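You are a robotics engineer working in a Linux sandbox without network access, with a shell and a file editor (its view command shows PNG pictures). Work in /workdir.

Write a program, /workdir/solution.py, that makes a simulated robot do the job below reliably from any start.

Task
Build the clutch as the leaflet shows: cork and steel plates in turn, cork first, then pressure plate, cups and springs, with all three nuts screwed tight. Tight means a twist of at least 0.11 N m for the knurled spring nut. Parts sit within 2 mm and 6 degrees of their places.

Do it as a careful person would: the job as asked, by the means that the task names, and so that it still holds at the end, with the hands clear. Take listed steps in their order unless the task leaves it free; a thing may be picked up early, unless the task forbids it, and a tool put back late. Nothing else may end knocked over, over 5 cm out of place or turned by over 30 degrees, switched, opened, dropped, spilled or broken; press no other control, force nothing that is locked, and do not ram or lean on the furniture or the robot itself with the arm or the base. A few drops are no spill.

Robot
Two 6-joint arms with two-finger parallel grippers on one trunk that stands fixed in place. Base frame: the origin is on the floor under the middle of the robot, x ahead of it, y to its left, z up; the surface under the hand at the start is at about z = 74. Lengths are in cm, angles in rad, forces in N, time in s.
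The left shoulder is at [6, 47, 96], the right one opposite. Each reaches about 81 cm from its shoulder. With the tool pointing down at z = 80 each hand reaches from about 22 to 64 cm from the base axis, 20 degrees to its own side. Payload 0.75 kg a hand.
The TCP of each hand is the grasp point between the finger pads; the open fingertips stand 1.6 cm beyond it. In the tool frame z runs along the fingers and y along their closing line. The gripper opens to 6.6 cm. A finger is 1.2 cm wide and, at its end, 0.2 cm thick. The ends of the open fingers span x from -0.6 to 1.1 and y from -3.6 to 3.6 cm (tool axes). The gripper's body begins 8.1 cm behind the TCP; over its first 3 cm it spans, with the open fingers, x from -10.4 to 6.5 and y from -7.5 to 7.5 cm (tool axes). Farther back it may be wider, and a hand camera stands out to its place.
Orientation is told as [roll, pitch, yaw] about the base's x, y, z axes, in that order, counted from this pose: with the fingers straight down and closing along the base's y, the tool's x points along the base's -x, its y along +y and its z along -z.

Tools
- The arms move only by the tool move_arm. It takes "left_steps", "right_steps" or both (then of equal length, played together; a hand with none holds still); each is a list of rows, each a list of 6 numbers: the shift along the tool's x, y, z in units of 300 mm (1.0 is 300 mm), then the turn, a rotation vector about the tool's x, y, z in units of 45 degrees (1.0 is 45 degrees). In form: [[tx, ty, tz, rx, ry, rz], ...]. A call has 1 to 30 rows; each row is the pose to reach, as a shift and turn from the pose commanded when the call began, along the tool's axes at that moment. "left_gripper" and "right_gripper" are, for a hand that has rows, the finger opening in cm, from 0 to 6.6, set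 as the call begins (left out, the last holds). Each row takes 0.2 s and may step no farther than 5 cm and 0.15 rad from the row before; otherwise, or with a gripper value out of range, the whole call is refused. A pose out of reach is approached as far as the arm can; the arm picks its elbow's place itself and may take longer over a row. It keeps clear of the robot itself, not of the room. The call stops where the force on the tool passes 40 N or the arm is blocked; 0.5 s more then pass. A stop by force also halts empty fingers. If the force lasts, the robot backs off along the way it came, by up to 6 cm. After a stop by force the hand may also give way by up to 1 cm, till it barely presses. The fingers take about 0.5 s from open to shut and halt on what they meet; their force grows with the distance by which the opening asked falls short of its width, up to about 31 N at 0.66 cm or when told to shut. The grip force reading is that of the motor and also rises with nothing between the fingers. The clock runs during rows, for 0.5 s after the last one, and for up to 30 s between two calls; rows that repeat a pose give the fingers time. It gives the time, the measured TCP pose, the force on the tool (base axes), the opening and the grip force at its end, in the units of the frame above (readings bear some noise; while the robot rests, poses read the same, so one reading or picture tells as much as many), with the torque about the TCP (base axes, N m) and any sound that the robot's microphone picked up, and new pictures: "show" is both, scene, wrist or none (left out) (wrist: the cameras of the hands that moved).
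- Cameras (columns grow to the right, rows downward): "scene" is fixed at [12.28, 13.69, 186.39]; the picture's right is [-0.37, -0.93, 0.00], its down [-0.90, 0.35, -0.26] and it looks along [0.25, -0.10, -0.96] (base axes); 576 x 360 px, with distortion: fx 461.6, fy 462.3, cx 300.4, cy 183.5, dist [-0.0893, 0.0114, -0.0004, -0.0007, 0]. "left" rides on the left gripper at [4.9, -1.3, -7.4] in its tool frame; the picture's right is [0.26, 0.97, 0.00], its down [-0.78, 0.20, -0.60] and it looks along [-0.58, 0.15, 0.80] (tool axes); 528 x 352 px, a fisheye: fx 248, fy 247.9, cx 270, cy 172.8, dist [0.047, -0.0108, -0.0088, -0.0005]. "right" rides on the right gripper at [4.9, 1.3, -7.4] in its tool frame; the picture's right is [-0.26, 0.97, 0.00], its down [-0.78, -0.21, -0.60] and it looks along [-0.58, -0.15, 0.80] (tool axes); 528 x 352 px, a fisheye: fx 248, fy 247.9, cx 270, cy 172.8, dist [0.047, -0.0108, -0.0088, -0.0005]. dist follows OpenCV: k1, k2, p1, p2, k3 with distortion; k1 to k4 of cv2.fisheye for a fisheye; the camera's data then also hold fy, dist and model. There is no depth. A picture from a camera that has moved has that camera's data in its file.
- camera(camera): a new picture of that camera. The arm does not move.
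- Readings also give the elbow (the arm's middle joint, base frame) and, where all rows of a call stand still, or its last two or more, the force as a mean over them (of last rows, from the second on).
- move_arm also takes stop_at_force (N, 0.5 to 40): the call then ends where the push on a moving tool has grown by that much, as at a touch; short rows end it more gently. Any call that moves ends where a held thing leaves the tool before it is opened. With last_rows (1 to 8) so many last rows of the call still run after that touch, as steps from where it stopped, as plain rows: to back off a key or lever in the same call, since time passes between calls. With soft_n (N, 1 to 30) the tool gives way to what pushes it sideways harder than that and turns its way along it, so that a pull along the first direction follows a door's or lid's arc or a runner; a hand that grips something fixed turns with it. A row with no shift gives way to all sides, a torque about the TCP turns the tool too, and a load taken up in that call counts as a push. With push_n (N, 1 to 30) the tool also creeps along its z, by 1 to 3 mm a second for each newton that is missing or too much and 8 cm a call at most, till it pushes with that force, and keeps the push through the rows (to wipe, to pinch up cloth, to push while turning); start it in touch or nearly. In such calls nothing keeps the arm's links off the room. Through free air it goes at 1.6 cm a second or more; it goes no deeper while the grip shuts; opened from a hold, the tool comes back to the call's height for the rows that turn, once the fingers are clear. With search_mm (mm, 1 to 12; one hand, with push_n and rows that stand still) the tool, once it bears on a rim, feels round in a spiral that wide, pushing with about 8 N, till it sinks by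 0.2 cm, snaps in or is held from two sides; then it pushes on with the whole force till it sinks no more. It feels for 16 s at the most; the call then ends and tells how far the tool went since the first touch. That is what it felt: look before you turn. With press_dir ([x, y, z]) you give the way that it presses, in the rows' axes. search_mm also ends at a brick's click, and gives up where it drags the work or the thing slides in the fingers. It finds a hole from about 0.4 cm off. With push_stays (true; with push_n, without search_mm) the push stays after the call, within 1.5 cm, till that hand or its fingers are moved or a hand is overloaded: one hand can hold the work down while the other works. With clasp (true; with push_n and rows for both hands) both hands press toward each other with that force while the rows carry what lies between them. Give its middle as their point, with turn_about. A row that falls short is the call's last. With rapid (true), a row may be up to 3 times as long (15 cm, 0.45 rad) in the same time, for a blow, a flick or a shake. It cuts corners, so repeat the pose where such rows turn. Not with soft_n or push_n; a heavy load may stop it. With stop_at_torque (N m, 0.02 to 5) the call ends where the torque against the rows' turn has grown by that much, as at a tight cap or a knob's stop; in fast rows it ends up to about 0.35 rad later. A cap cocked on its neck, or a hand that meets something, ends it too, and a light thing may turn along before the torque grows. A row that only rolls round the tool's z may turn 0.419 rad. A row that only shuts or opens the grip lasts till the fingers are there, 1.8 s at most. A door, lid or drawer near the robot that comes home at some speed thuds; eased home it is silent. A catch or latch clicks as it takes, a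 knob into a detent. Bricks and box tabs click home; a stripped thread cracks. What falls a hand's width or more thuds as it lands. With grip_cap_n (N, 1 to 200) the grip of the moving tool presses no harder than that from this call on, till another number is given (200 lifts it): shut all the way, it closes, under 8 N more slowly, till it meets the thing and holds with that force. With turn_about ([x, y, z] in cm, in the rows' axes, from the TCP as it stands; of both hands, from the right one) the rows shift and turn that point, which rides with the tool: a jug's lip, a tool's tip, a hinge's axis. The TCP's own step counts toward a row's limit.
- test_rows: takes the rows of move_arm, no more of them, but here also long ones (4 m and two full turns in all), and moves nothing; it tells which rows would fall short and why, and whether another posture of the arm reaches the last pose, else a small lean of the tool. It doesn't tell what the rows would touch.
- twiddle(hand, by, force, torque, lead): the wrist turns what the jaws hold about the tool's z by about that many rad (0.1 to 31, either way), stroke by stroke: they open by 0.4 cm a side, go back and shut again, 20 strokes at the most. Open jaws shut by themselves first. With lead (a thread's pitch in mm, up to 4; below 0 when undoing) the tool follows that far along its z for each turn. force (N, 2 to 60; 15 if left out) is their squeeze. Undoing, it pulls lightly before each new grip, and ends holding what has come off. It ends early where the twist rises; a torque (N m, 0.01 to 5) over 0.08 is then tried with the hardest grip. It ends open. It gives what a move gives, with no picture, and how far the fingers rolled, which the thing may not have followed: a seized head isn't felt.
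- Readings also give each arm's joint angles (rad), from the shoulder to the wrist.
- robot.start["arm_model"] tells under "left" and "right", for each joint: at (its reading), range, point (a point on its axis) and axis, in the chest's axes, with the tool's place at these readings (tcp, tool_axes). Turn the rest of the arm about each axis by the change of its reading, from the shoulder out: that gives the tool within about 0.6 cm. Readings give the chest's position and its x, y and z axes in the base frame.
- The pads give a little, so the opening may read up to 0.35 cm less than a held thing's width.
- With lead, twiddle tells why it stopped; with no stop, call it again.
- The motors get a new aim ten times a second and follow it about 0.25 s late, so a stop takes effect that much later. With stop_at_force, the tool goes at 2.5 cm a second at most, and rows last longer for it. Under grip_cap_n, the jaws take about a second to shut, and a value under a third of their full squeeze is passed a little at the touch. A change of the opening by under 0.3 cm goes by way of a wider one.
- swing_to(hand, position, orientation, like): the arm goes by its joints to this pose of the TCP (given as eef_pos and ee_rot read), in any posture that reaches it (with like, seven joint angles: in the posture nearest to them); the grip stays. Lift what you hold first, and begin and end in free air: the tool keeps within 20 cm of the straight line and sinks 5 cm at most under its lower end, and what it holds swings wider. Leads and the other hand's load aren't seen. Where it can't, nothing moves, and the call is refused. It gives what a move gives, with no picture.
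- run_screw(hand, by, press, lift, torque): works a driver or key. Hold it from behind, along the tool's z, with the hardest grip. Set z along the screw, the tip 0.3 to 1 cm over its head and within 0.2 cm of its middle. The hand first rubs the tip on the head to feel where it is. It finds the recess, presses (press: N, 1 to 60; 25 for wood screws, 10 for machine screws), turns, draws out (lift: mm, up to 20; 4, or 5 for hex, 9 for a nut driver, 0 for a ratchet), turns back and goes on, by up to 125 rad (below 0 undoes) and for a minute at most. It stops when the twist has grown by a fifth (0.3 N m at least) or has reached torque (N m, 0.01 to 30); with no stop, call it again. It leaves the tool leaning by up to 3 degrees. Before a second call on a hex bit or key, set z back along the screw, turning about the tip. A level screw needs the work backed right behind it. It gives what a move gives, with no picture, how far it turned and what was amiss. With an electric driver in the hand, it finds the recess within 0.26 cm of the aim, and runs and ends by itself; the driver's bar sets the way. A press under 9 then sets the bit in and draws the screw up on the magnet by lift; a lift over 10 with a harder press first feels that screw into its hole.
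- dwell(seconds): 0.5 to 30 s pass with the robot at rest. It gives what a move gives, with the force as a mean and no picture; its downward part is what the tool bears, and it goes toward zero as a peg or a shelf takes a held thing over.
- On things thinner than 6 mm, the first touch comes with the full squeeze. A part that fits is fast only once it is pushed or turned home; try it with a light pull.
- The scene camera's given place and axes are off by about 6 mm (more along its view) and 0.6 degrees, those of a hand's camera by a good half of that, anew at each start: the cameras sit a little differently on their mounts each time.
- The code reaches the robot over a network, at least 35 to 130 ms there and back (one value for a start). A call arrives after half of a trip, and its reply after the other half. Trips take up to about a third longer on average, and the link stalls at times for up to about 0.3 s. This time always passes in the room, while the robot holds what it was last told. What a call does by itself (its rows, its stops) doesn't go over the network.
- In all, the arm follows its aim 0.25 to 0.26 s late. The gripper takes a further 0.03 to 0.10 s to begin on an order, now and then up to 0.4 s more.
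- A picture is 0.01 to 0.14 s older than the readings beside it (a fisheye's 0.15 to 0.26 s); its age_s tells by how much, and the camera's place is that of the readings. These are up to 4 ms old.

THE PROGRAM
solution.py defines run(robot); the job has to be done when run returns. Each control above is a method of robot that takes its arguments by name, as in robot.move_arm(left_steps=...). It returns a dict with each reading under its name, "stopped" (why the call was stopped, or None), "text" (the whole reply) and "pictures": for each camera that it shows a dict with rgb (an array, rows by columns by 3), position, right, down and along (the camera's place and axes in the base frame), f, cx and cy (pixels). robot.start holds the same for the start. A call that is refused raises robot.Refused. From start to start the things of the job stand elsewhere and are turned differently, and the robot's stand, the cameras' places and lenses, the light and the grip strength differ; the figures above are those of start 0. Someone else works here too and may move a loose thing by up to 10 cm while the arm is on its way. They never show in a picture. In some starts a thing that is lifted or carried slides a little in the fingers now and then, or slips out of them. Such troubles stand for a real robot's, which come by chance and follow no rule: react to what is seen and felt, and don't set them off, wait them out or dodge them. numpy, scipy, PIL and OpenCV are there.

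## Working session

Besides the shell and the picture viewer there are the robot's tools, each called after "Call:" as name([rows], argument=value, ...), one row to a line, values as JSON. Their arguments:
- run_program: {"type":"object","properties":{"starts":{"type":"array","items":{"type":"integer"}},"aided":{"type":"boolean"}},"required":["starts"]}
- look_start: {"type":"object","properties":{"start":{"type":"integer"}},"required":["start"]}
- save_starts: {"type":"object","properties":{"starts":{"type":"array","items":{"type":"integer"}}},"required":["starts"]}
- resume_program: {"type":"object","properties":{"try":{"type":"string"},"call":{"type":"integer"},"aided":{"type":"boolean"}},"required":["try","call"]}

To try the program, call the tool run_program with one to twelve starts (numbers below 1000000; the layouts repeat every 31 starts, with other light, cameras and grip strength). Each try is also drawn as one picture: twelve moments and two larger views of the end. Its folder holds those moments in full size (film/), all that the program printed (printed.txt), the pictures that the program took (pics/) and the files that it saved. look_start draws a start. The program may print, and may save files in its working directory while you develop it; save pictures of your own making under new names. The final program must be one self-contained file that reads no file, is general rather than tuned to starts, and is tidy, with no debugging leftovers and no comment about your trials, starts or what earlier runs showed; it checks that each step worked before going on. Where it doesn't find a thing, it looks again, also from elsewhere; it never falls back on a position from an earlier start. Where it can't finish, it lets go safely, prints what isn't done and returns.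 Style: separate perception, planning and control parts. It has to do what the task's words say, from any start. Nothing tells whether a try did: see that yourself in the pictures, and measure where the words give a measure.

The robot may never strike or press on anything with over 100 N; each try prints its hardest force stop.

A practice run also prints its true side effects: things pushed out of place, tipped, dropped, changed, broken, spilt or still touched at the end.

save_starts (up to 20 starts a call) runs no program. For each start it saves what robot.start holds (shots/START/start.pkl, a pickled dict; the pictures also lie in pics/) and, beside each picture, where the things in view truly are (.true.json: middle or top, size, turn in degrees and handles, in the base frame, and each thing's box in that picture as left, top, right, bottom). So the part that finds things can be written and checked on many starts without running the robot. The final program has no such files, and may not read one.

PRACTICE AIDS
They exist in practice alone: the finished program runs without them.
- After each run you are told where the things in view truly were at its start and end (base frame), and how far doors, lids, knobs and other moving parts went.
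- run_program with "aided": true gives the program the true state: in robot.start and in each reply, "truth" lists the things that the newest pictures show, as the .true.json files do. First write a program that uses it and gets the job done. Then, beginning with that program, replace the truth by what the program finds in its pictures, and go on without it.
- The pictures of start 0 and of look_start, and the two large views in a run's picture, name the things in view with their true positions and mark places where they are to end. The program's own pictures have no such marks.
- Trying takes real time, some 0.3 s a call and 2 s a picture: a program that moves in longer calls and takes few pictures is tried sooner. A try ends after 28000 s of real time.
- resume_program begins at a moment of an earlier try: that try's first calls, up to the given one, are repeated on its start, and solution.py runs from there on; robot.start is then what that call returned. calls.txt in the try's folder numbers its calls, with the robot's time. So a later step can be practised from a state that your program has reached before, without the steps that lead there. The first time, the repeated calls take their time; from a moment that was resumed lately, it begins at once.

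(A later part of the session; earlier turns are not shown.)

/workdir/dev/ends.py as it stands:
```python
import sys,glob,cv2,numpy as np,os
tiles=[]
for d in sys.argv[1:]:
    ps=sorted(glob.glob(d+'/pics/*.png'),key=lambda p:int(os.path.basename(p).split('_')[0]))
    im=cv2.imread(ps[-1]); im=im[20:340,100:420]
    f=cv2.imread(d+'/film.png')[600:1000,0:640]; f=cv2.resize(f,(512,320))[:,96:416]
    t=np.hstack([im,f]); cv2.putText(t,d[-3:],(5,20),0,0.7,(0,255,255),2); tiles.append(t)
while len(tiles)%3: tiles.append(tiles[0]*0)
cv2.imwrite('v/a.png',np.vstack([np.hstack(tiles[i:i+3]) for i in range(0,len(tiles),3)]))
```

Call:
run_program(starts=[541,542,543,544,545,546,547,548,549,550])

```text
start 541: the program ran to its end; ended at 1725 s after 949 calls; force stops 0; side effects: none; picture: runs/043_start541/film.png
truly, at the start (base frame, cm): clutch basket middle [58.6, 13.5, 78.3], turned -91.0 degrees; cork plate middle [45.7, 42.7, 76.5], turned -82.0 degrees; steel plate middle [46.7, -9.7, 76.4], turned -104.0 degrees; cork plate middle [59.3, 42.5, 76.5], turned -70.0 degrees; steel plate middle [46.7, -23.5, 76.4], turned -85.0 degrees; cork plate middle [45.9, 56.5, 76.5], turned -97.0 degrees; steel plate middle [60.3, -23.5, 76.7], turned -110.0 degrees; cork plate middle [59.5, 56.3, 76.5], turned -76.0 degrees; pressure plate middle [63.1, -18.9, 77.0], turned 0.0 degrees; spring cup middle [39.7, 19.7, 75.0], turned -128.0 degrees; clutch spring middle [39.7, 13.5, 75.5], turned -136.0 degrees; spring cup middle [35.6, 32.5, 75.0], turned 48.0 degrees; clutch spring middle [43.4, 11.2, 75.5], turned 112.0 degrees; spring cup middle [42.2, 6.8, 75.0], turned -38.0 degrees; clutch spring middle [56.2, -3.4, 76.9], turned -146.0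 degrees; knurled spring nut middle [50.2, -31.7, 74.8], turned 2.0 degrees
truly, at the end (base frame, cm): clutch basket middle [58.5, 13.6, 78.3], turned -91.0 degrees; cork plate middle [58.5, 13.5, 79.3], turned 149.0 degrees; cork plate middle [58.5, 13.5, 78.8], turned -91.0 degrees; cork plate middle [58.5, 13.5, 78.3], turned 149.0 degrees; cork plate middle [58.5, 13.5, 79.8], turned -31.0 degrees; pressure plate middle [58.4, 13.5, 80.8], turned 28.0 degrees; spring cup middle [57.5, 15.4, 79.6], turned -113.0 degrees; clutch spring middle [57.5, 15.4, 80.2], turned -127.0 degrees; spring cup middle [57.4, 11.7, 79.6], turned -89.0 degrees; clutch spring middle [60.6, 13.5, 80.2], turned 135.0 degrees; spring cup middle [60.5, 13.5, 79.6], turned -25.0 degrees; clutch spring middle [57.3, 11.7, 80.2], turned -168.0 degrees; knurled spring nut middle [57.5, 15.4, 82.5], turned 11.0 degrees; knurled spring nut middle [60.6, 13.5, 82.5], turned -25.0 degrees; knurled spring nut middle [57.4, 11.8, 82.5], turned -24.0 degrees; clutch parts board middle [52.5, 46.4, 75.1], turned -91.0 degrees
Setback: the nut is not where it was
The clutch is built, and all three nuts are tight.

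start 542: the program ran to its end; ended at 1285 s after 758 calls; force stops 0; side effects: none; picture: runs/043_start542/film.png
truly, at the start (base frame, cm): clutch basket middle [44.4, 4.0, 78.3], turned 18.0 degrees; cork plate middle [36.7, 27.7, 76.5], turned -81.0 degrees; steel plate middle [35.8, -21.2, 76.4], turned -106.0 degrees; cork plate middle [50.3, 27.7, 76.5], turned -69.0 degrees; steel plate middle [35.3, -35.0, 76.4], turned -89.0 degrees; cork plate middle [36.7, 41.5, 76.5], turned -96.0 degrees; steel plate middle [48.9, -35.4, 76.4], turned -112.0 degrees; cork plate middle [50.3, 41.5, 76.5], turned -75.0 degrees; pressure plate middle [48.6, -27.1, 77.2], turned 108.0 degrees; spring cup middle [27.5, 35.8, 75.0], turned -14.0 degrees; clutch spring middle [31.9, 6.4, 75.5], turned 54.0 degrees; spring cup middle [59.9, 40.7, 75.0], turned 120.0 degrees; clutch spring middle [61.6, 32.9, 75.5], turned -176.0 degrees; spring cup middle [31.4, 12.0, 75.0], turned -167.0 degrees; clutch spring middle [58.7, -24.0, 75.5], turned -144.0 degrees; knurled spring nut middle [33.5, -8.6, 76.2], turned -119.0 degrees
truly, at the end (base frame, cm): clutch basket middle [44.2, 4.2, 78.3], turned 19.0 degrees; cork plate middle [44.2, 4.2, 78.8], turned -161.0 degrees; cork plate middle [44.2, 4.2, 79.3], turned -40.0 degrees; cork plate middle [44.2, 4.2, 78.3], turned -161.0 degrees; cork plate middle [44.2, 4.2, 79.8], turned -161.0 degrees; pressure plate middle [44.1, 4.2, 80.8], turned 19.0 degrees; spring cup middle [46.2, 3.8, 79.6], turned 62.0 degrees; spring cup middle [43.4, 6.2, 79.6], turned 62.0 degrees; clutch spring middle [42.8, 2.6, 80.2], turned 141.0 degrees; spring cup middle [42.7, 2.6, 79.6], turned 153.0 degrees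; clutch spring middle [46.2, 3.8, 80.2], turned -134.0 degrees; knurled spring nut middle [43.5, 6.2, 82.5], turned -109.0 degrees; knurled spring nut middle [42.8, 2.6, 82.5], turned 160.0 degrees; knurled spring nut middle [46.2, 3.8, 82.5], turned 39.0 degrees; clutch parts board middle [43.5, 31.5, 75.1], turned -90.0 degrees; folded blue t-shirt middle [45.9, -73.4, 76.9], turned -89.0 degrees
The clutch is built, and all three nuts are tight.

start 543: the program ran to its end; ended at 1508 s after 813 calls; force stops 0; side effects: none; picture: runs/043_start543/film.png
truly, at the start (base frame, cm): clutch basket middle [51.5, 14.0, 78.3], turned -90.0 degrees; cork plate middle [41.7, 37.7, 76.5], turned -81.0 degrees; steel plate middle [39.7, -13.0, 76.4], turned -97.0 degrees; cork plate middle [55.3, 37.7, 76.5], turned -69.0 degrees; steel plate middle [41.5, -26.7, 76.4], turned -80.0 degrees; cork plate middle [41.7, 51.5, 76.5], turned -96.0 degrees; steel plate middle [55.0, -24.9, 76.4], turned -103.0 degrees; cork plate middle [55.3, 51.5, 76.5], turned -75.0 degrees; pressure plate middle [55.1, -14.4, 77.0], turned 44.0 degrees; spring cup middle [32.3, 53.9, 75.0], turned -56.0 degrees; clutch spring middle [63.7, 6.5, 75.5], turned -176.0 degrees; spring cup middle [56.3, 25.5, 76.4], turned -159.0 degrees; clutch spring middle [37.9, 7.4, 75.5], turned 127.0 degrees; spring cup middle [40.1, 22.5, 75.0], turned -156.0 degrees; clutch spring middle [41.2, 18.9, 75.5], turned 148.0 degrees; knurled spring nut middle [37.2, 13.5, 74.8], turned -166.0 degrees
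truly, at the end (base frame, cm): clutch basket middle [49.2, 15.6, 78.3], turned -97.0 degrees; cork plate middle [49.3, 15.5, 79.8], turned -37.0 degrees; pressure plate middle [49.2, 15.6, 80.8], turned 22.0 degrees; spring cup middle [51.3, 15.3, 79.6], turned 128.0 degrees; clutch spring middle [47.9, 13.9, 80.2], turned 145.0 degrees; spring cup middle [47.9, 13.9, 79.6], turned -107.0 degrees; clutch spring middle [48.4, 17.5, 80.2], turned 132.0 degrees; spring cup middle [48.4, 17.5, 79.6], turned -164.0 degrees; clutch spring middle [51.3, 15.3, 80.2], turned 150.0 degrees; knurled spring nut middle [51.3, 15.3, 82.5], turned -152.0 degrees; knurled spring nut middle [48.0, 13.9, 82.5], turned 27.0 degrees; knurled spring nut middle [48.4, 17.5, 82.5], turned 121.0 degrees; clutch parts board middle [48.5, 41.5, 75.1], turned -90.0 degrees; folded blue t-shirt middle [50.9, -63.4, 76.9], turned -89.0 degrees; folded blue t-shirt middle [52.6, -62.9, 74.9], turned -91.0 degrees; clutch fittings board middle [47.0, -15.9, 75.1], turned -83.0 degrees
Setback: a part slipped out of the fingers
Setback: a part slipped out of the fingers
Setback: the steel plate hangs over its place
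Setback: the fingers missed the steel plate
The clutch is built, and all three nuts are tight.

start 544: the program ran to its end; ended at 1719 s after 1125 calls; force stops 0; side effects: none; picture: runs/043_start544/film.png
truly, at the start (base frame, cm): clutch basket middle [55.4, -0.6, 78.3], turned -94.0 degrees; cork plate middle [46.7, 22.7, 76.5], turned -81.0 degrees; steel plate middle [47.2, -26.3, 76.4], turned -102.0 degrees; cork plate middle [60.3, 22.7, 76.5], turned -69.0 degrees; steel plate middle [47.7, -40.1, 76.4], turned -83.0 degrees; cork plate middle [46.7, 36.5, 76.5], turned -96.0 degrees; steel plate middle [61.3, -39.6, 76.4], turned -108.0 degrees; cork plate middle [60.3, 36.5, 76.5], turned -75.0 degrees; pressure plate middle [60.8, -40.8, 77.3], turned -72.0 degrees; spring cup middle [43.1, 7.4, 74.9], turned -174.0 degrees; clutch spring middle [41.4, -4.6, 75.5], turned 7.0 degrees; spring cup middle [66.6, 8.6, 75.0], turned 34.0 degrees; clutch spring middle [69.1, 35.6, 75.5], turned 174.0 degrees; spring cup middle [36.0, 23.9, 75.0], turned -142.0 degrees; clutch spring middle [42.1, -0.4, 75.5], turned -147.0 degrees; knurled spring nut middle [38.0, -28.3, 74.8], turned 102.0 degrees
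truly, at the end (base frame, cm): clutch basket middle [55.3, -0.7, 78.3], turned -94.0 degrees; cork plate middle [55.3, -0.7, 78.8], turned -154.0 degrees; cork plate middle [55.3, -0.7, 78.3], turned -34.0 degrees; cork plate middle [55.3, -0.6, 79.8], turned -154.0 degrees; cork plate middle [55.3, -0.7, 79.3], turned -154.0 degrees; pressure plate middle [55.2, -0.7, 80.8], turned 27.0 degrees; spring cup middle [54.1, -2.4, 79.6], turned -9.0 degrees; clutch spring middle [54.3, 1.2, 80.2], turned 14.0 degrees; spring cup middle [54.3, 1.2, 79.6], turned -3.0 degrees; clutch spring middle [54.1, -2.4, 80.2], turned 102.0 degrees; spring cup middle [57.4, -0.8, 79.6], turned -45.0 degrees; clutch spring middle [57.4, -0.8, 80.2], turned -122.0 degrees; knurled spring nut middle [54.1, -2.4, 82.5], turned -167.0 degrees; knurled spring nut middle [57.4, -0.8, 82.5], turned 101.0 degrees; knurled spring nut middle [54.4, 1.2, 82.5], turned -159.0 degrees; clutch fittings board middle [54.2, -29.9, 75.1], turned -88.0 degrees
Setback: a part slipped out of the fingers
Setback: the open fingers do not go down round the nut
Setback: the open fingers do not go down round the nut
Setback: the basket is not where it was
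The clutch is built, and all three nuts are tight.

start 545: the program ran to its end; ended at 1685 s after 885 calls; force stops 0; side effects: none; picture: runs/043_start545/film.png
truly, at the start (base frame, cm): clutch basket middle [51.5, 24.0, 78.3], turned -90.0 degrees; cork plate middle [43.5, 49.1, 76.5], turned -79.0 degrees; steel plate middle [40.0, -1.0, 76.4], turned -106.0 degrees; cork plate middle [57.1, 49.7, 76.5], turned -67.0 degrees; steel plate middle [39.4, -14.8, 76.4], turned -88.0 degrees; cork plate middle [43.0, 62.9, 76.5], turned -94.0 degrees; steel plate middle [53.0, -15.4, 76.4], turned -113.0 degrees; cork plate middle [56.6, 63.5, 76.5], turned -73.0 degrees; pressure plate middle [45.7, -5.2, 77.1], turned 160.0 degrees; spring cup middle [31.2, 38.4, 75.0], turned 101.0 degrees; clutch spring middle [30.5, 28.0, 75.5], turned -106.0 degrees; spring cup middle [61.9, 32.8, 75.0], turned -104.0 degrees; clutch spring middle [36.5, 25.6, 75.5], turned -28.0 degrees; spring cup middle [32.0, 43.8, 75.0], turned 175.0 degrees; clutch spring middle [63.7, -15.1, 75.5], turned -124.0 degrees; knurled spring nut middle [38.1, 31.2, 74.8], turned 137.0 degrees
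truly, at the end (base frame, cm): clutch basket middle [51.1, 24.3, 78.3], turned -90.0 degrees; cork plate middle [51.1, 24.2, 79.8], turned 149.0 degrees; pressure plate middle [51.1, 24.3, 80.8], turned 150.0 degrees; spring cup middle [53.2, 24.3, 79.6], turned 84.0 degrees; clutch spring middle [50.0, 26.0, 80.2], turned -69.0 degrees; spring cup middle [50.1, 22.4, 79.6], turned -170.0 degrees; clutch spring middle [53.2, 24.3, 80.2], turned -35.0 degrees; spring cup middle [50.1, 26.1, 79.6], turned 143.0 degrees; clutch spring middle [50.1, 22.4, 80.2], turned -94.0 degrees; knurled spring nut middle [53.2, 24.3, 82.5], turned 146.0 degrees; knurled spring nut middle [50.1, 22.5, 82.5], turned -18.0 degrees; knurled spring nut middle [50.1, 26.1, 82.5], turned 1.0 degrees; folded blue t-shirt middle [50.9, -53.4, 76.9], turned -89.0 degrees; clutch parts board middle [50.2, 53.2, 75.1], turned -88.0 degrees; folded blue t-shirt middle [52.6, -52.9, 74.9], turned -91.0 degrees
The clutch is built, and all three nuts are tight.

start 546: the program ran to its end; ended at 1505 s after 828 calls; force stops 0; side effects: none; picture: runs/043_start546/film.png
truly, at the start (base frame, cm): clutch basket middle [45.3, -1.2, 78.3], turned -91.0 degrees; cork plate middle [37.6, 26.7, 76.5], turned -80.0 degrees; steel plate middle [35.6, -28.0, 76.4], turned -94.0 degrees; cork plate middle [51.2, 26.9, 76.5], turned -68.0 degrees; steel plate middle [37.9, -41.6, 76.4], turned -78.0 degrees; cork plate middle [37.5, 40.5, 76.5], turned -95.0 degrees; steel plate middle [51.3, -39.3, 76.4], turned -100.0 degrees; cork plate middle [51.1, 40.7, 76.5], turned -74.0 degrees; pressure plate middle [44.4, -26.0, 77.2], turned -148.0 degrees; spring cup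 middle [34.2, 17.0, 76.4], turned -89.0 degrees; clutch spring middle [34.9, 5.5, 75.5], turned -138.0 degrees; spring cup middle [40.2, 14.9, 76.4], turned 32.0 degrees; clutch spring middle [62.7, 23.3, 75.5], turned 9.0 degrees; spring cup middle [27.8, 13.4, 75.0], turned -167.0 degrees; clutch spring middle [57.4, -2.2, 75.5], turned -93.0 degrees; knurled spring nut middle [28.8, -8.3, 74.8], turned -127.0 degrees
truly, at the end (base frame, cm): clutch basket middle [45.3, -1.1, 78.3], turned -92.0 degrees; cork plate middle [45.2, -1.2, 79.3], turned 148.0 degrees; cork plate middle [45.2, -1.2, 78.8], turned -92.0 degrees; cork plate middle [45.3, -1.2, 78.3], turned 149.0 degrees; cork plate middle [45.3, -1.1, 79.8], turned 148.0 degrees; pressure plate middle [45.2, -1.1, 80.8], turned 148.0 degrees; spring cup middle [44.1, -2.9, 79.6], turned -94.0 degrees; clutch spring middle [44.3, 0.8, 80.2], turned -123.0 degrees; spring cup middle [44.3, 0.7, 79.6], turned 28.0 degrees; clutch spring middle [47.4, -1.2, 80.2], turned -15.0 degrees; spring cup middle [47.4, -1.2, 79.6], turned 130.0 degrees; clutch spring middle [44.1, -2.9, 80.2], turned -97.0 degrees; knurled spring nut middle [44.3, 0.7, 82.5], turned -121.0 degrees; knurled spring nut middle [47.4, -1.2, 82.5], turned -18.0 degrees; knurled spring nut middle [44.2, -2.9, 82.5], turned -6.0 degrees; clutch fittings board middle [42.9, -30.6, 75.1], turned -80.0 degrees
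Setback: the pressure plate is not where it was
Setback: the nut is not where it was
Setback: the nut is not where it was
The clutch is built, and all three nuts are tight.

start 547: the program ran to its end; ended at 1198 s after 698 calls; force stops 0; side effects: none; picture: runs/043_start547/film.png
truly, at the start (base frame, cm): clutch basket middle [38.0, 4.2, 78.3], turned 172.0 degrees; cork plate middle [43.2, 26.7, 76.5], turned -80.0 degrees; steel plate middle [41.7, -19.7, 76.4], turned -104.0 degrees; cork plate middle [56.8, 26.9, 76.5], turned -68.0 degrees; steel plate middle [41.7, -33.5, 76.4], turned -85.0 degrees; cork plate middle [43.0, 40.5, 76.5], turned -95.0 degrees; steel plate middle [55.3, -33.5, 76.4], turned -110.0 degrees; cork plate middle [56.6, 40.7, 76.5], turned -74.0 degrees; pressure plate middle [49.0, -28.6, 77.2], turned -78.0 degrees; spring cup middle [31.1, 16.2, 75.0], turned -94.0 degrees; clutch spring middle [48.7, -0.4, 75.5], turned -16.0 degrees; spring cup middle [59.1, 7.3, 75.0], turned 169.0 degrees; clutch spring middle [30.4, 21.0, 75.5], turned -113.0 degrees; spring cup middle [59.2, -2.8, 75.0], turned -83.0 degrees; clutch spring middle [63.6, -22.3, 75.5], turned 36.0 degrees; knurled spring nut middle [30.4, -22.1, 74.8], turned 112.0 degrees
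truly, at the end (base frame, cm): clutch basket middle [37.7, 3.9, 78.3], turned 171.0 degrees; cork plate middle [37.6, 3.9, 78.8], turned -129.0 degrees; cork plate middle [37.7, 3.9, 79.3], turned -9.0 degrees; cork plate middle [37.7, 3.9, 78.3], turned -129.0 degrees; cork plate middle [37.6, 3.9, 79.8], turned -129.0 degrees; pressure plate middle [37.6, 3.8, 80.8], turned 172.0 degrees; spring cup middle [37.3, 1.8, 79.6], turned -88.0 degrees; clutch spring middle [36.0, 5.2, 80.2], turned -13.0 degrees; spring cup middle [39.5, 4.6, 79.6], turned -171.0 degrees; clutch spring middle [37.2, 1.8, 80.2], turned -123.0 degrees; spring cup middle [36.0, 5.1, 79.6], turned -123.0 degrees; clutch spring middle [39.5, 4.7, 80.2], turned 61.0 degrees; knurled spring nut middle [36.0, 5.2, 82.5], turned 63.0 degrees; knurled spring nut middle [37.3, 1.8, 82.5], turned 137.0 degrees; knurled spring nut middle [39.6, 4.6, 82.5], turned -96.0 degrees; clutch parts board middle [49.9, 30.6, 75.1], turned -89.0 degrees
The clutch is built, and all three nuts are tight.

start 548: the program ran to its end; ended at 1328 s after 783 calls; force stops 0; side effects: none; picture: runs/043_start548/film.png
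truly, at the start (base frame, cm): clutch basket middle [55.0, 28.9, 78.3], turned -98.0 degrees; cork plate middle [46.8, 54.9, 76.5], turned -78.0 degrees; steel plate middle [45.6, 2.7, 76.4], turned -99.0 degrees; cork plate middle [60.4, 55.6, 76.5], turned -66.0 degrees; steel plate middle [46.7, -11.0, 76.4], turned -80.0 degrees; cork plate middle [46.0, 68.6, 76.5], turned -93.0 degrees; steel plate middle [60.3, -9.9, 76.4], turned -105.0 degrees; cork plate middle [59.6, 69.4, 76.5], turned -72.0 degrees; pressure plate middle [45.6, -11.5, 77.3], turned -40.0 degrees; spring cup middle [37.1, 30.2, 75.0], turned -142.0 degrees; clutch spring middle [65.7, 26.5, 75.5], turned -9.0 degrees; spring cup middle [41.8, 42.8, 76.4], turned 110.0 degrees; clutch spring middle [41.1, 20.0, 75.5], turned -156.0 degrees; spring cup middle [35.6, 58.5, 75.0], turned -151.0 degrees; knurled spring nut middle [42.4, 31.2, 74.8], turned -174.0 degrees; knurled spring nut middle [67.2, 14.1, 74.7], turned 92.0 degrees
truly, at the end (base frame, cm): clutch basket middle [54.5, 29.3, 78.3], turned -96.0 degrees; cork plate middle [54.5, 29.3, 79.8], turned -156.0 degrees; pressure plate middle [54.5, 29.3, 80.8], turned -95.0 degrees; spring cup middle [56.6, 29.1, 79.6], turned -133.0 degrees; clutch spring middle [53.2, 27.6, 80.2], turned -169.0 degrees; spring cup middle [53.3, 27.6, 79.6], turned 132.0 degrees; clutch spring middle [56.5, 29.1, 80.2], turned -136.0 degrees; spring cup middle [53.6, 31.2, 79.6], turned 156.0 degrees; clutch spring middle [53.6, 31.2, 80.2], turned -56.0 degrees; knurled spring nut middle [53.7, 31.2, 82.5], turned -172.0 degrees; knurled spring nut middle [53.3, 27.6, 82.5], turned 159.0 degrees; knurled spring nut middle [56.6, 29.1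, 82.5], turned -91.0 degrees; folded blue t-shirt middle [55.9, -48.4, 76.9], turned -89.0 degrees; clutch parts board middle [53.4, 59.0, 75.1], turned -87.0 degrees; folded blue t-shirt middle [57.6, -47.9, 74.9], turned -91.0 degrees
The clutch is built, and all three nuts are tight.

start 549: the program ran to its end; ended at 1500 s after 800 calls; force stops 0; side effects: none; picture: runs/043_start549/film.png
truly, at the start (base frame, cm): clutch basket middle [38.4, 12.9, 78.3], turned -10.0 degrees; cork plate middle [42.4, 38.9, 76.5], turned -84.0 degrees; steel plate middle [38.9, -10.9, 76.4], turned -105.0 degrees; cork plate middle [56.0, 38.3, 76.5], turned -72.0 degrees; steel plate middle [38.6, -24.7, 76.4], turned -88.0 degrees; cork plate middle [43.0, 52.7, 76.5], turned -99.0 degrees; steel plate middle [52.2, -24.9, 76.4], turned -111.0 degrees; cork plate middle [56.6, 52.1, 76.5], turned -78.0 degrees; pressure plate middle [42.5, -6.3, 77.1], turned -122.0 degrees; spring cup middle [48.7, 26.4, 76.4], turned 81.0 degrees; clutch spring middle [64.0, 22.3, 75.5], turned 159.0 degrees; spring cup middle [53.2, 23.2, 75.0], turned -30.0 degrees; clutch spring middle [53.2, 9.7, 75.5], turned -59.0 degrees; spring cup middle [59.3, 18.6, 75.0], turned 170.0 degrees; clutch spring middle [61.0, 1.9, 74.6], turned 98.0 degrees; knurled spring nut middle [54.1, 17.1, 74.8], turned -89.0 degrees
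truly, at the end (base frame, cm): clutch basket middle [38.3, 13.1, 78.3], turned -10.0 degrees; cork plate middle [38.3, 13.1, 79.8], turned 170.0 degrees; pressure plate middle [38.3, 13.1, 80.8], turned 109.0 degrees; spring cup middle [39.9, 11.8, 79.6], turned 55.0 degrees; spring cup middle [38.7, 15.2, 79.6], turned -84.0 degrees; spring cup middle [36.3, 12.4, 79.6], turned 172.0 degrees; clutch spring middle [39.9, 11.8, 80.2], turned -1.0 degrees; knurled spring nut middle [36.3, 12.4, 82.5], turned -105.0 degrees; knurled spring nut middle [39.9, 11.8, 82.5], turned -92.0 degrees; knurled spring nut middle [38.7, 15.2, 82.5], turned 85.0 degrees; clutch parts board middle [49.3, 42.4, 75.1], turned -93.0 degrees; folded blue t-shirt middle [50.9, -63.4, 76.9], turned -89.0 degrees; folded blue t-shirt middle [52.6, -62.9, 74.9], turned -91.0 degrees
Setback: the fingers missed the spring
Setback: the nut is not where it was
The clutch is built, and all three nuts are tight.

start 550: the program ran to its end; ended at 1287 s after 755 calls; force stops 0; side effects: none; picture: runs/043_start550/film.png
truly, at the start (base frame, cm): clutch basket middle [52.6, 15.2, 78.3], turned -86.0 degrees; cork plate middle [43.3, 39.9, 76.5], turned -84.0 degrees; steel plate middle [43.4, -10.5, 76.4], turned -101.0 degrees; cork plate middle [56.8, 39.3, 76.5], turned -72.0 degrees; steel plate middle [44.1, -24.3, 76.4], turned -82.0 degrees; cork plate middle [43.9, 53.7, 76.5], turned -99.0 degrees; steel plate middle [57.7, -23.6, 76.4], turned -107.0 degrees; cork plate middle [57.5, 53.1, 76.5], turned -78.0 degrees; pressure plate middle [44.5, -25.5, 77.3], turned -109.0 degrees; spring cup middle [38.3, 23.1, 75.0], turned -143.0 degrees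; clutch spring middle [32.6, 34.4, 75.5], turned 92.0 degrees; spring cup middle [31.8, -1.0, 75.0], turned -52.0 degrees; clutch spring middle [63.4, 19.6, 75.5], turned 1.0 degrees; spring cup middle [33.0, 18.2, 75.0], turned 105.0 degrees; clutch spring middle [41.9, 23.0, 75.5], turned -104.0 degrees; knurled spring nut middle [63.8, 14.7, 74.8], turned 142.0 degrees
truly, at the end (base frame, cm): clutch basket middle [51.9, 15.8, 78.3], turned -85.0 degrees; cork plate middle [51.9, 15.8, 79.8], turned -25.0 degrees; cork plate middle [51.9, 15.8, 78.3], turned -145.0 degrees; pressure plate middle [51.9, 15.8, 80.8], turned -84.0 degrees; spring cup middle [50.6, 17.5, 79.6], turned -155.0 degrees; clutch spring middle [50.6, 17.6, 80.2], turned 79.0 degrees; spring cup middle [51.0, 13.9, 79.6], turned -62.0 degrees; clutch spring middle [51.0, 13.9, 80.2], turned -14.0 degrees; spring cup middle [53.9, 16.0, 79.6], turned 153.0 degrees; clutch spring middle [53.9, 16.0, 80.2], turned -115.0 degrees; knurled spring nut middle [51.0, 13.9, 82.5], turned 126.0 degrees; knurled spring nut middle [54.0, 16.0, 82.5], turned -100.0 degrees; knurled spring nut middle [50.7, 17.5, 82.5], turned 108.0 degrees; clutch parts board middle [50.2, 43.4, 75.1], turned -93.0 degrees; folded blue t-shirt middle [50.9, -63.4, 76.9], turned -89.0 degrees; folded blue t-shirt middle [52.6, -62.9, 74.9], turned -91.0 degrees
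Setback: a part slipped out of the fingers
Setback: a part slipped out of the fingers
Setback: the steel plate slipped out
The clutch is built, and all three nuts are tight.
```

```bash
cd /workdir
cat > dev/last.py <<'EOF'
import sys,glob,cv2,numpy as np
rows=[]
for d in sys.argv[1:]:
    fs=sorted((f for f in glob.glob(d+'/pics/*.png') if 'scene' not in f),key=lambda f:int(f.split('/')[-1].split('_')[0]))
    row=[]
    for f in (fs[-22],fs[-14],fs[-6],fs[-1]):
        im=cv2.resize(cv2.imread(f)[:220,140:390],None,fx=1.8,fy=1.8,interpolation=cv2.INTER_CUBIC)
        t=d[-3:]+' '+f.split('/')[-1];cv2.putText(im,t,(3,16),0,.55,(0,0,0),3);cv2.putText(im,t,(3,16),0,.55,(0,255,255),1);row.append(im)
    rows.append(np.hstack(row))
cv2.imwrite('/workdir/v/b.png',np.vstack(rows))
EOF
python3 dev/last.py runs/043_start542 runs/043_start549 runs/043_start544; python3 dev/ends.py runs/043_start*; tail -12 runs/043_start544/calls.txt | cut -c1-260; grep -n "def tighten" -A48 solution.py; grep -n "TIGHT\|TORQUE" solution.py
```

```text
1114 1699.3 s move_arm
1115 1700.0 s move_arm
1116 1701.0 s move_arm
1117 1701.8 s move_arm
1118 1702.5 s move_arm
1119 1703.3 s move_arm
1120 1704.5 s move_arm
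1121 1709.7 s move_arm
1122 1711.5 s move_arm
1123 1712.7 s move_arm
1124 1714.3 s move_arm
1125 1718.5 s move_arm
3146:    def tighten(self, seat):
3147-        """Turns a started nut till it was felt to be tight three times; tells whether it was.
3148-
3149-        Each stroke in which the pads slip still takes the nut a little farther, so a weak grip gets more of them.
3150-        """
3151-        worker, tight = self.worker, 0
3152-        worker.use(self.planner.nut_hand(seat))
3153-        try:
3154-            while self.turns < self.FREE_TURNS - 0.1:
3155-                self.turns += self.spin(seat, 2 * np.pi * (self.FREE_TURNS - self.turns)) / (2 * np.pi)
3156-            while self.turns < (self.enough_turns() if tight >= 3 else self.MOST_TURNS):
3157-                tight = tight + 1 if self.pull(seat) else max(tight - 0.5, 0)
3158-                self.turns += (self.PULL + self.AFTER_PULL) / (2 * np.pi)
3159-        finally:
3160-            worker.arm.grip(self.OPEN)
3161-            worker.rise()
3162-        return tight >= 3
3163-
3164-
3165-# --------------------------------------------------------------------------
3166-# The job
3167-# --------------------------------------------------------------------------
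3168-
3169-class Job:
3170-    """Fills the seats of the basket one after the other, trying again after a setback."""
3171-
3172-    MOST_TRIES, MOST_MOVES = 14, 7
3173-
3174-    def __init__(self, robot):
3175-        self.worker = Worker(robot)
3176-        self.scene, self.planner = self.worker.scene, self.worker.planner
3177-        self.surveyor, self.fitter = Surveyor(self.worker), Fitter(self.worker)
3178-        self.runner = NutRunner(self.fitter)
3179-        self.open_seats = seats(Basket())
3180-        self.loose_nuts, self.shifted = 0, []
3181-
3182-    def persist(self, step, *arguments):
3183-        """Does a step; after a setback the hand is cleared and what has moved is found again."""
3184-        reason = None
3185-        for _ in range(self.MOST_TRIES):
3186-            try:
3187-                if reason:
3188-                    self.recover()
3189-                return step(*arguments)
3190-            except Setback as setback:
3191-                print("Setback:", setback)
3192-                reason = str(setback)
3193-        raise Impasse(reason)
3194-
3031:    TIGHT, PULL, AFTER_PULL = 0.112, 0.9, 0.4
3032:    FREE_TURNS, TIGHT_TURNS, MOST_TURNS = 5.9, 7.2, 10
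3137:            arm.swivel(self.PULL, NUT_PINCH, stop_at_torque=self.TIGHT)
3138:            tight = bool(arm.reply["stopped"]) or arm.torque[2] > self.TIGHT
3140:            tight = tight or arm.torque[2] > self.TIGHT
3144:        return self.TIGHT_TURNS + np.interp(self.worker.arm.squeeze, (20, 30), (1.6, 0))
```

View /workdir/v/b.png

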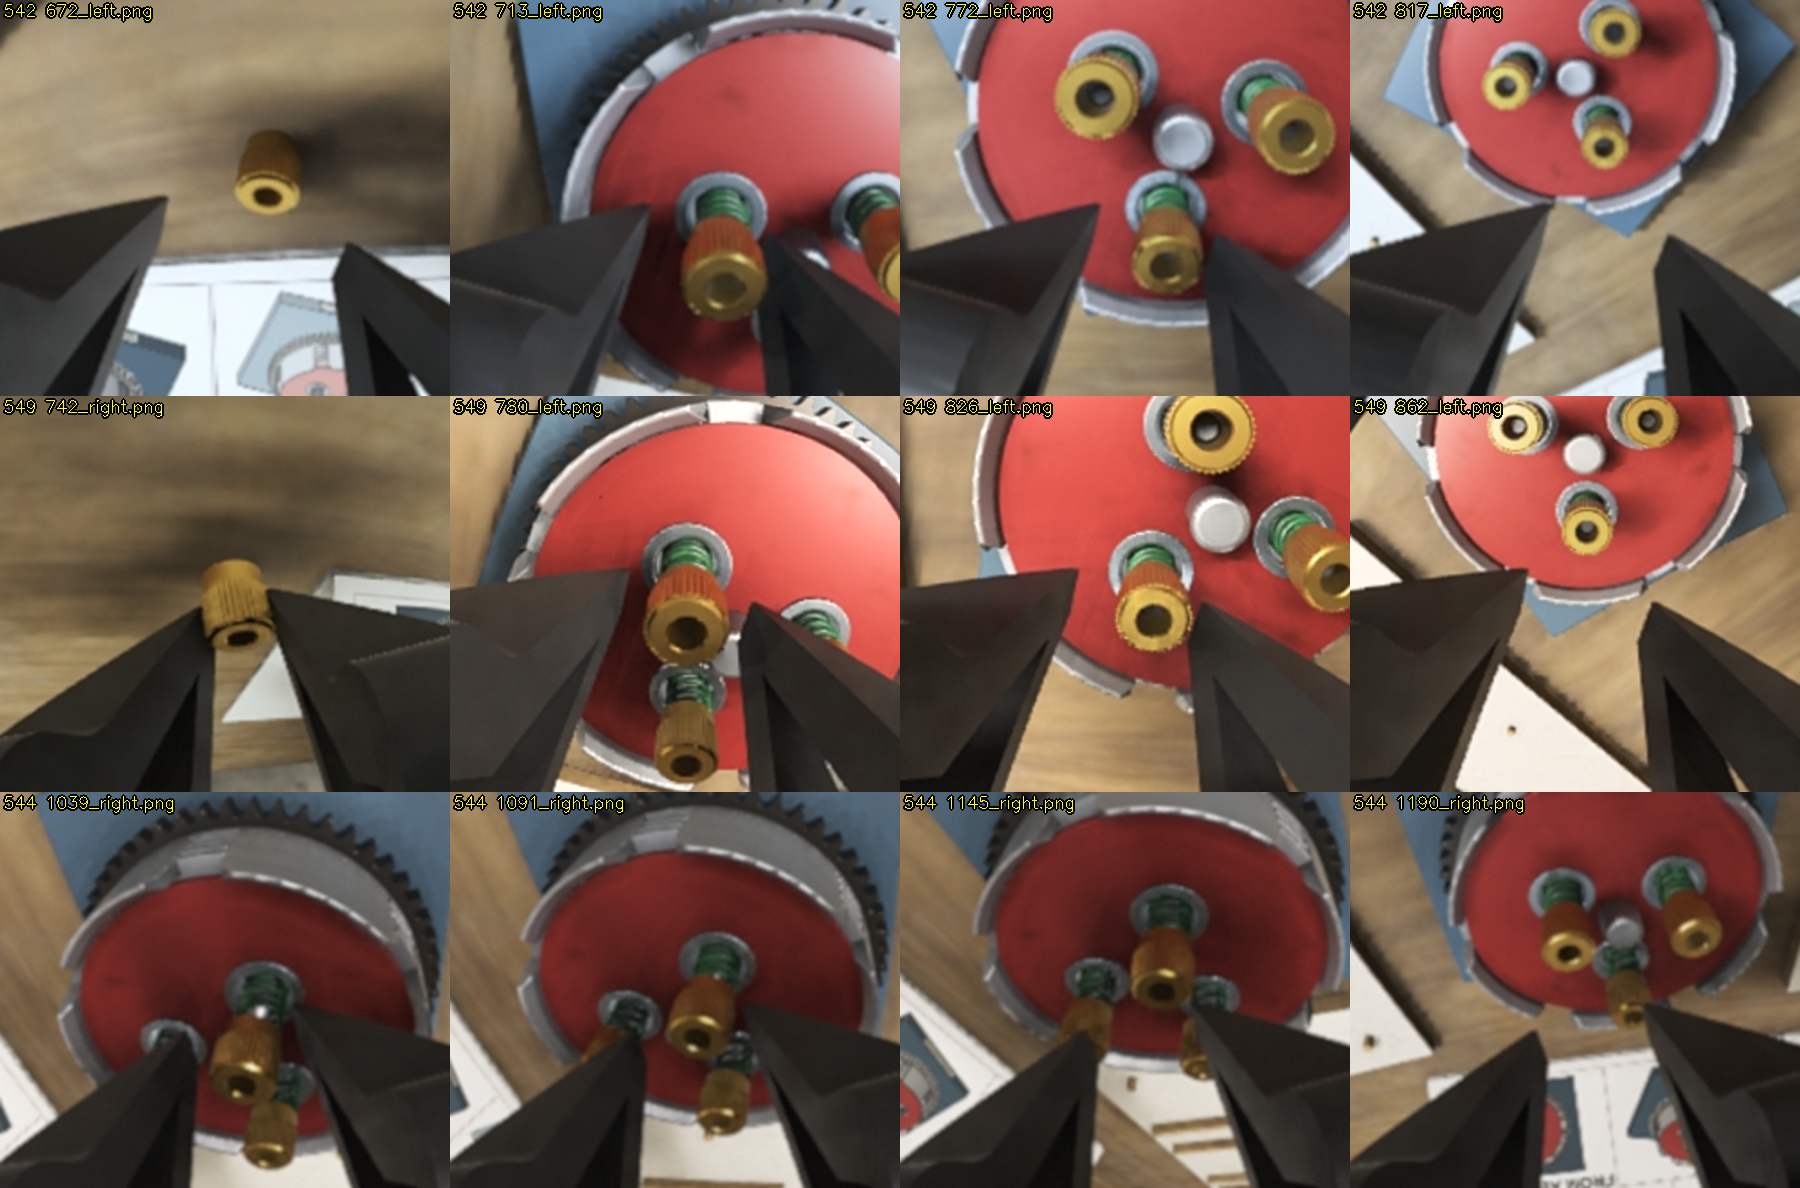

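```bash
cd /workdir; for d in runs/04[123]_start*; do cmp -s solution.py $d/solution.py || echo "differs $d"; done; ls -d runs/04[123]_start* | wc -l
for p in "clutch is built" "slipped out" "fingers missed" "does not go down\|hangs over" "round the nut" "not where it was" "Cannot go on\|Not put in\|Not felt"; do echo "$p: $(grep -l "$p" runs/04[123]_start*/printed.txt | wc -l) tries"; done
python3 dev/lint.py | tail -2; head -32 solution.py; grep -n -i "trial\|earlier run\|start [0-9]\|layout\|debug\|pickle\|imwrite" solution.py
```

```text
32
clutch is built: 32 tries
slipped out: 14 tries
fingers missed: 5 tries
does not go down\|hangs over: 3 tries
round the nut: 1 tries
not where it was: 12 tries
Cannot go on\|Not put in\|Not felt: 0 tries
undefined set()
lines 3324 >120: 0 max 120
"""Builds a multi-plate clutch: cork and steel plates in turn, then pressure plate, cups, springs and three nuts.

Perception  fits models of the parts, the basket and the trays to the edges in the hand cameras' pictures,
            and learns from these fits how far the arms and cameras are off their readings.
Planning    chooses hand, hold and resting places for each part, and the ways through free air.
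Control     leads the soft arms by sight, feels the parts into their seats and turns the nuts till they are tight.
The job     fills the seats in the leaflet's order, checks each one, and looks and tries again after a setback.
"""

import itertools
from collections import namedtuple
from contextlib import suppress

import cv2
import numpy as np
from scipy.spatial.transform import Rotation

cv2.setNumThreads(1)

TABLE = 74.0
UP = np.array([0.0, 0.0, 1.0])
DOWNWARD = np.diag([-1.0, 1.0, -1.0])
DEG = np.pi / 180
SIDES = {"left": 1, "right": -1}


class Setback(Exception):
    """A step did not work out, and can be tried again."""


class Slip(Setback):
    """What the fingers held has left them."""
```

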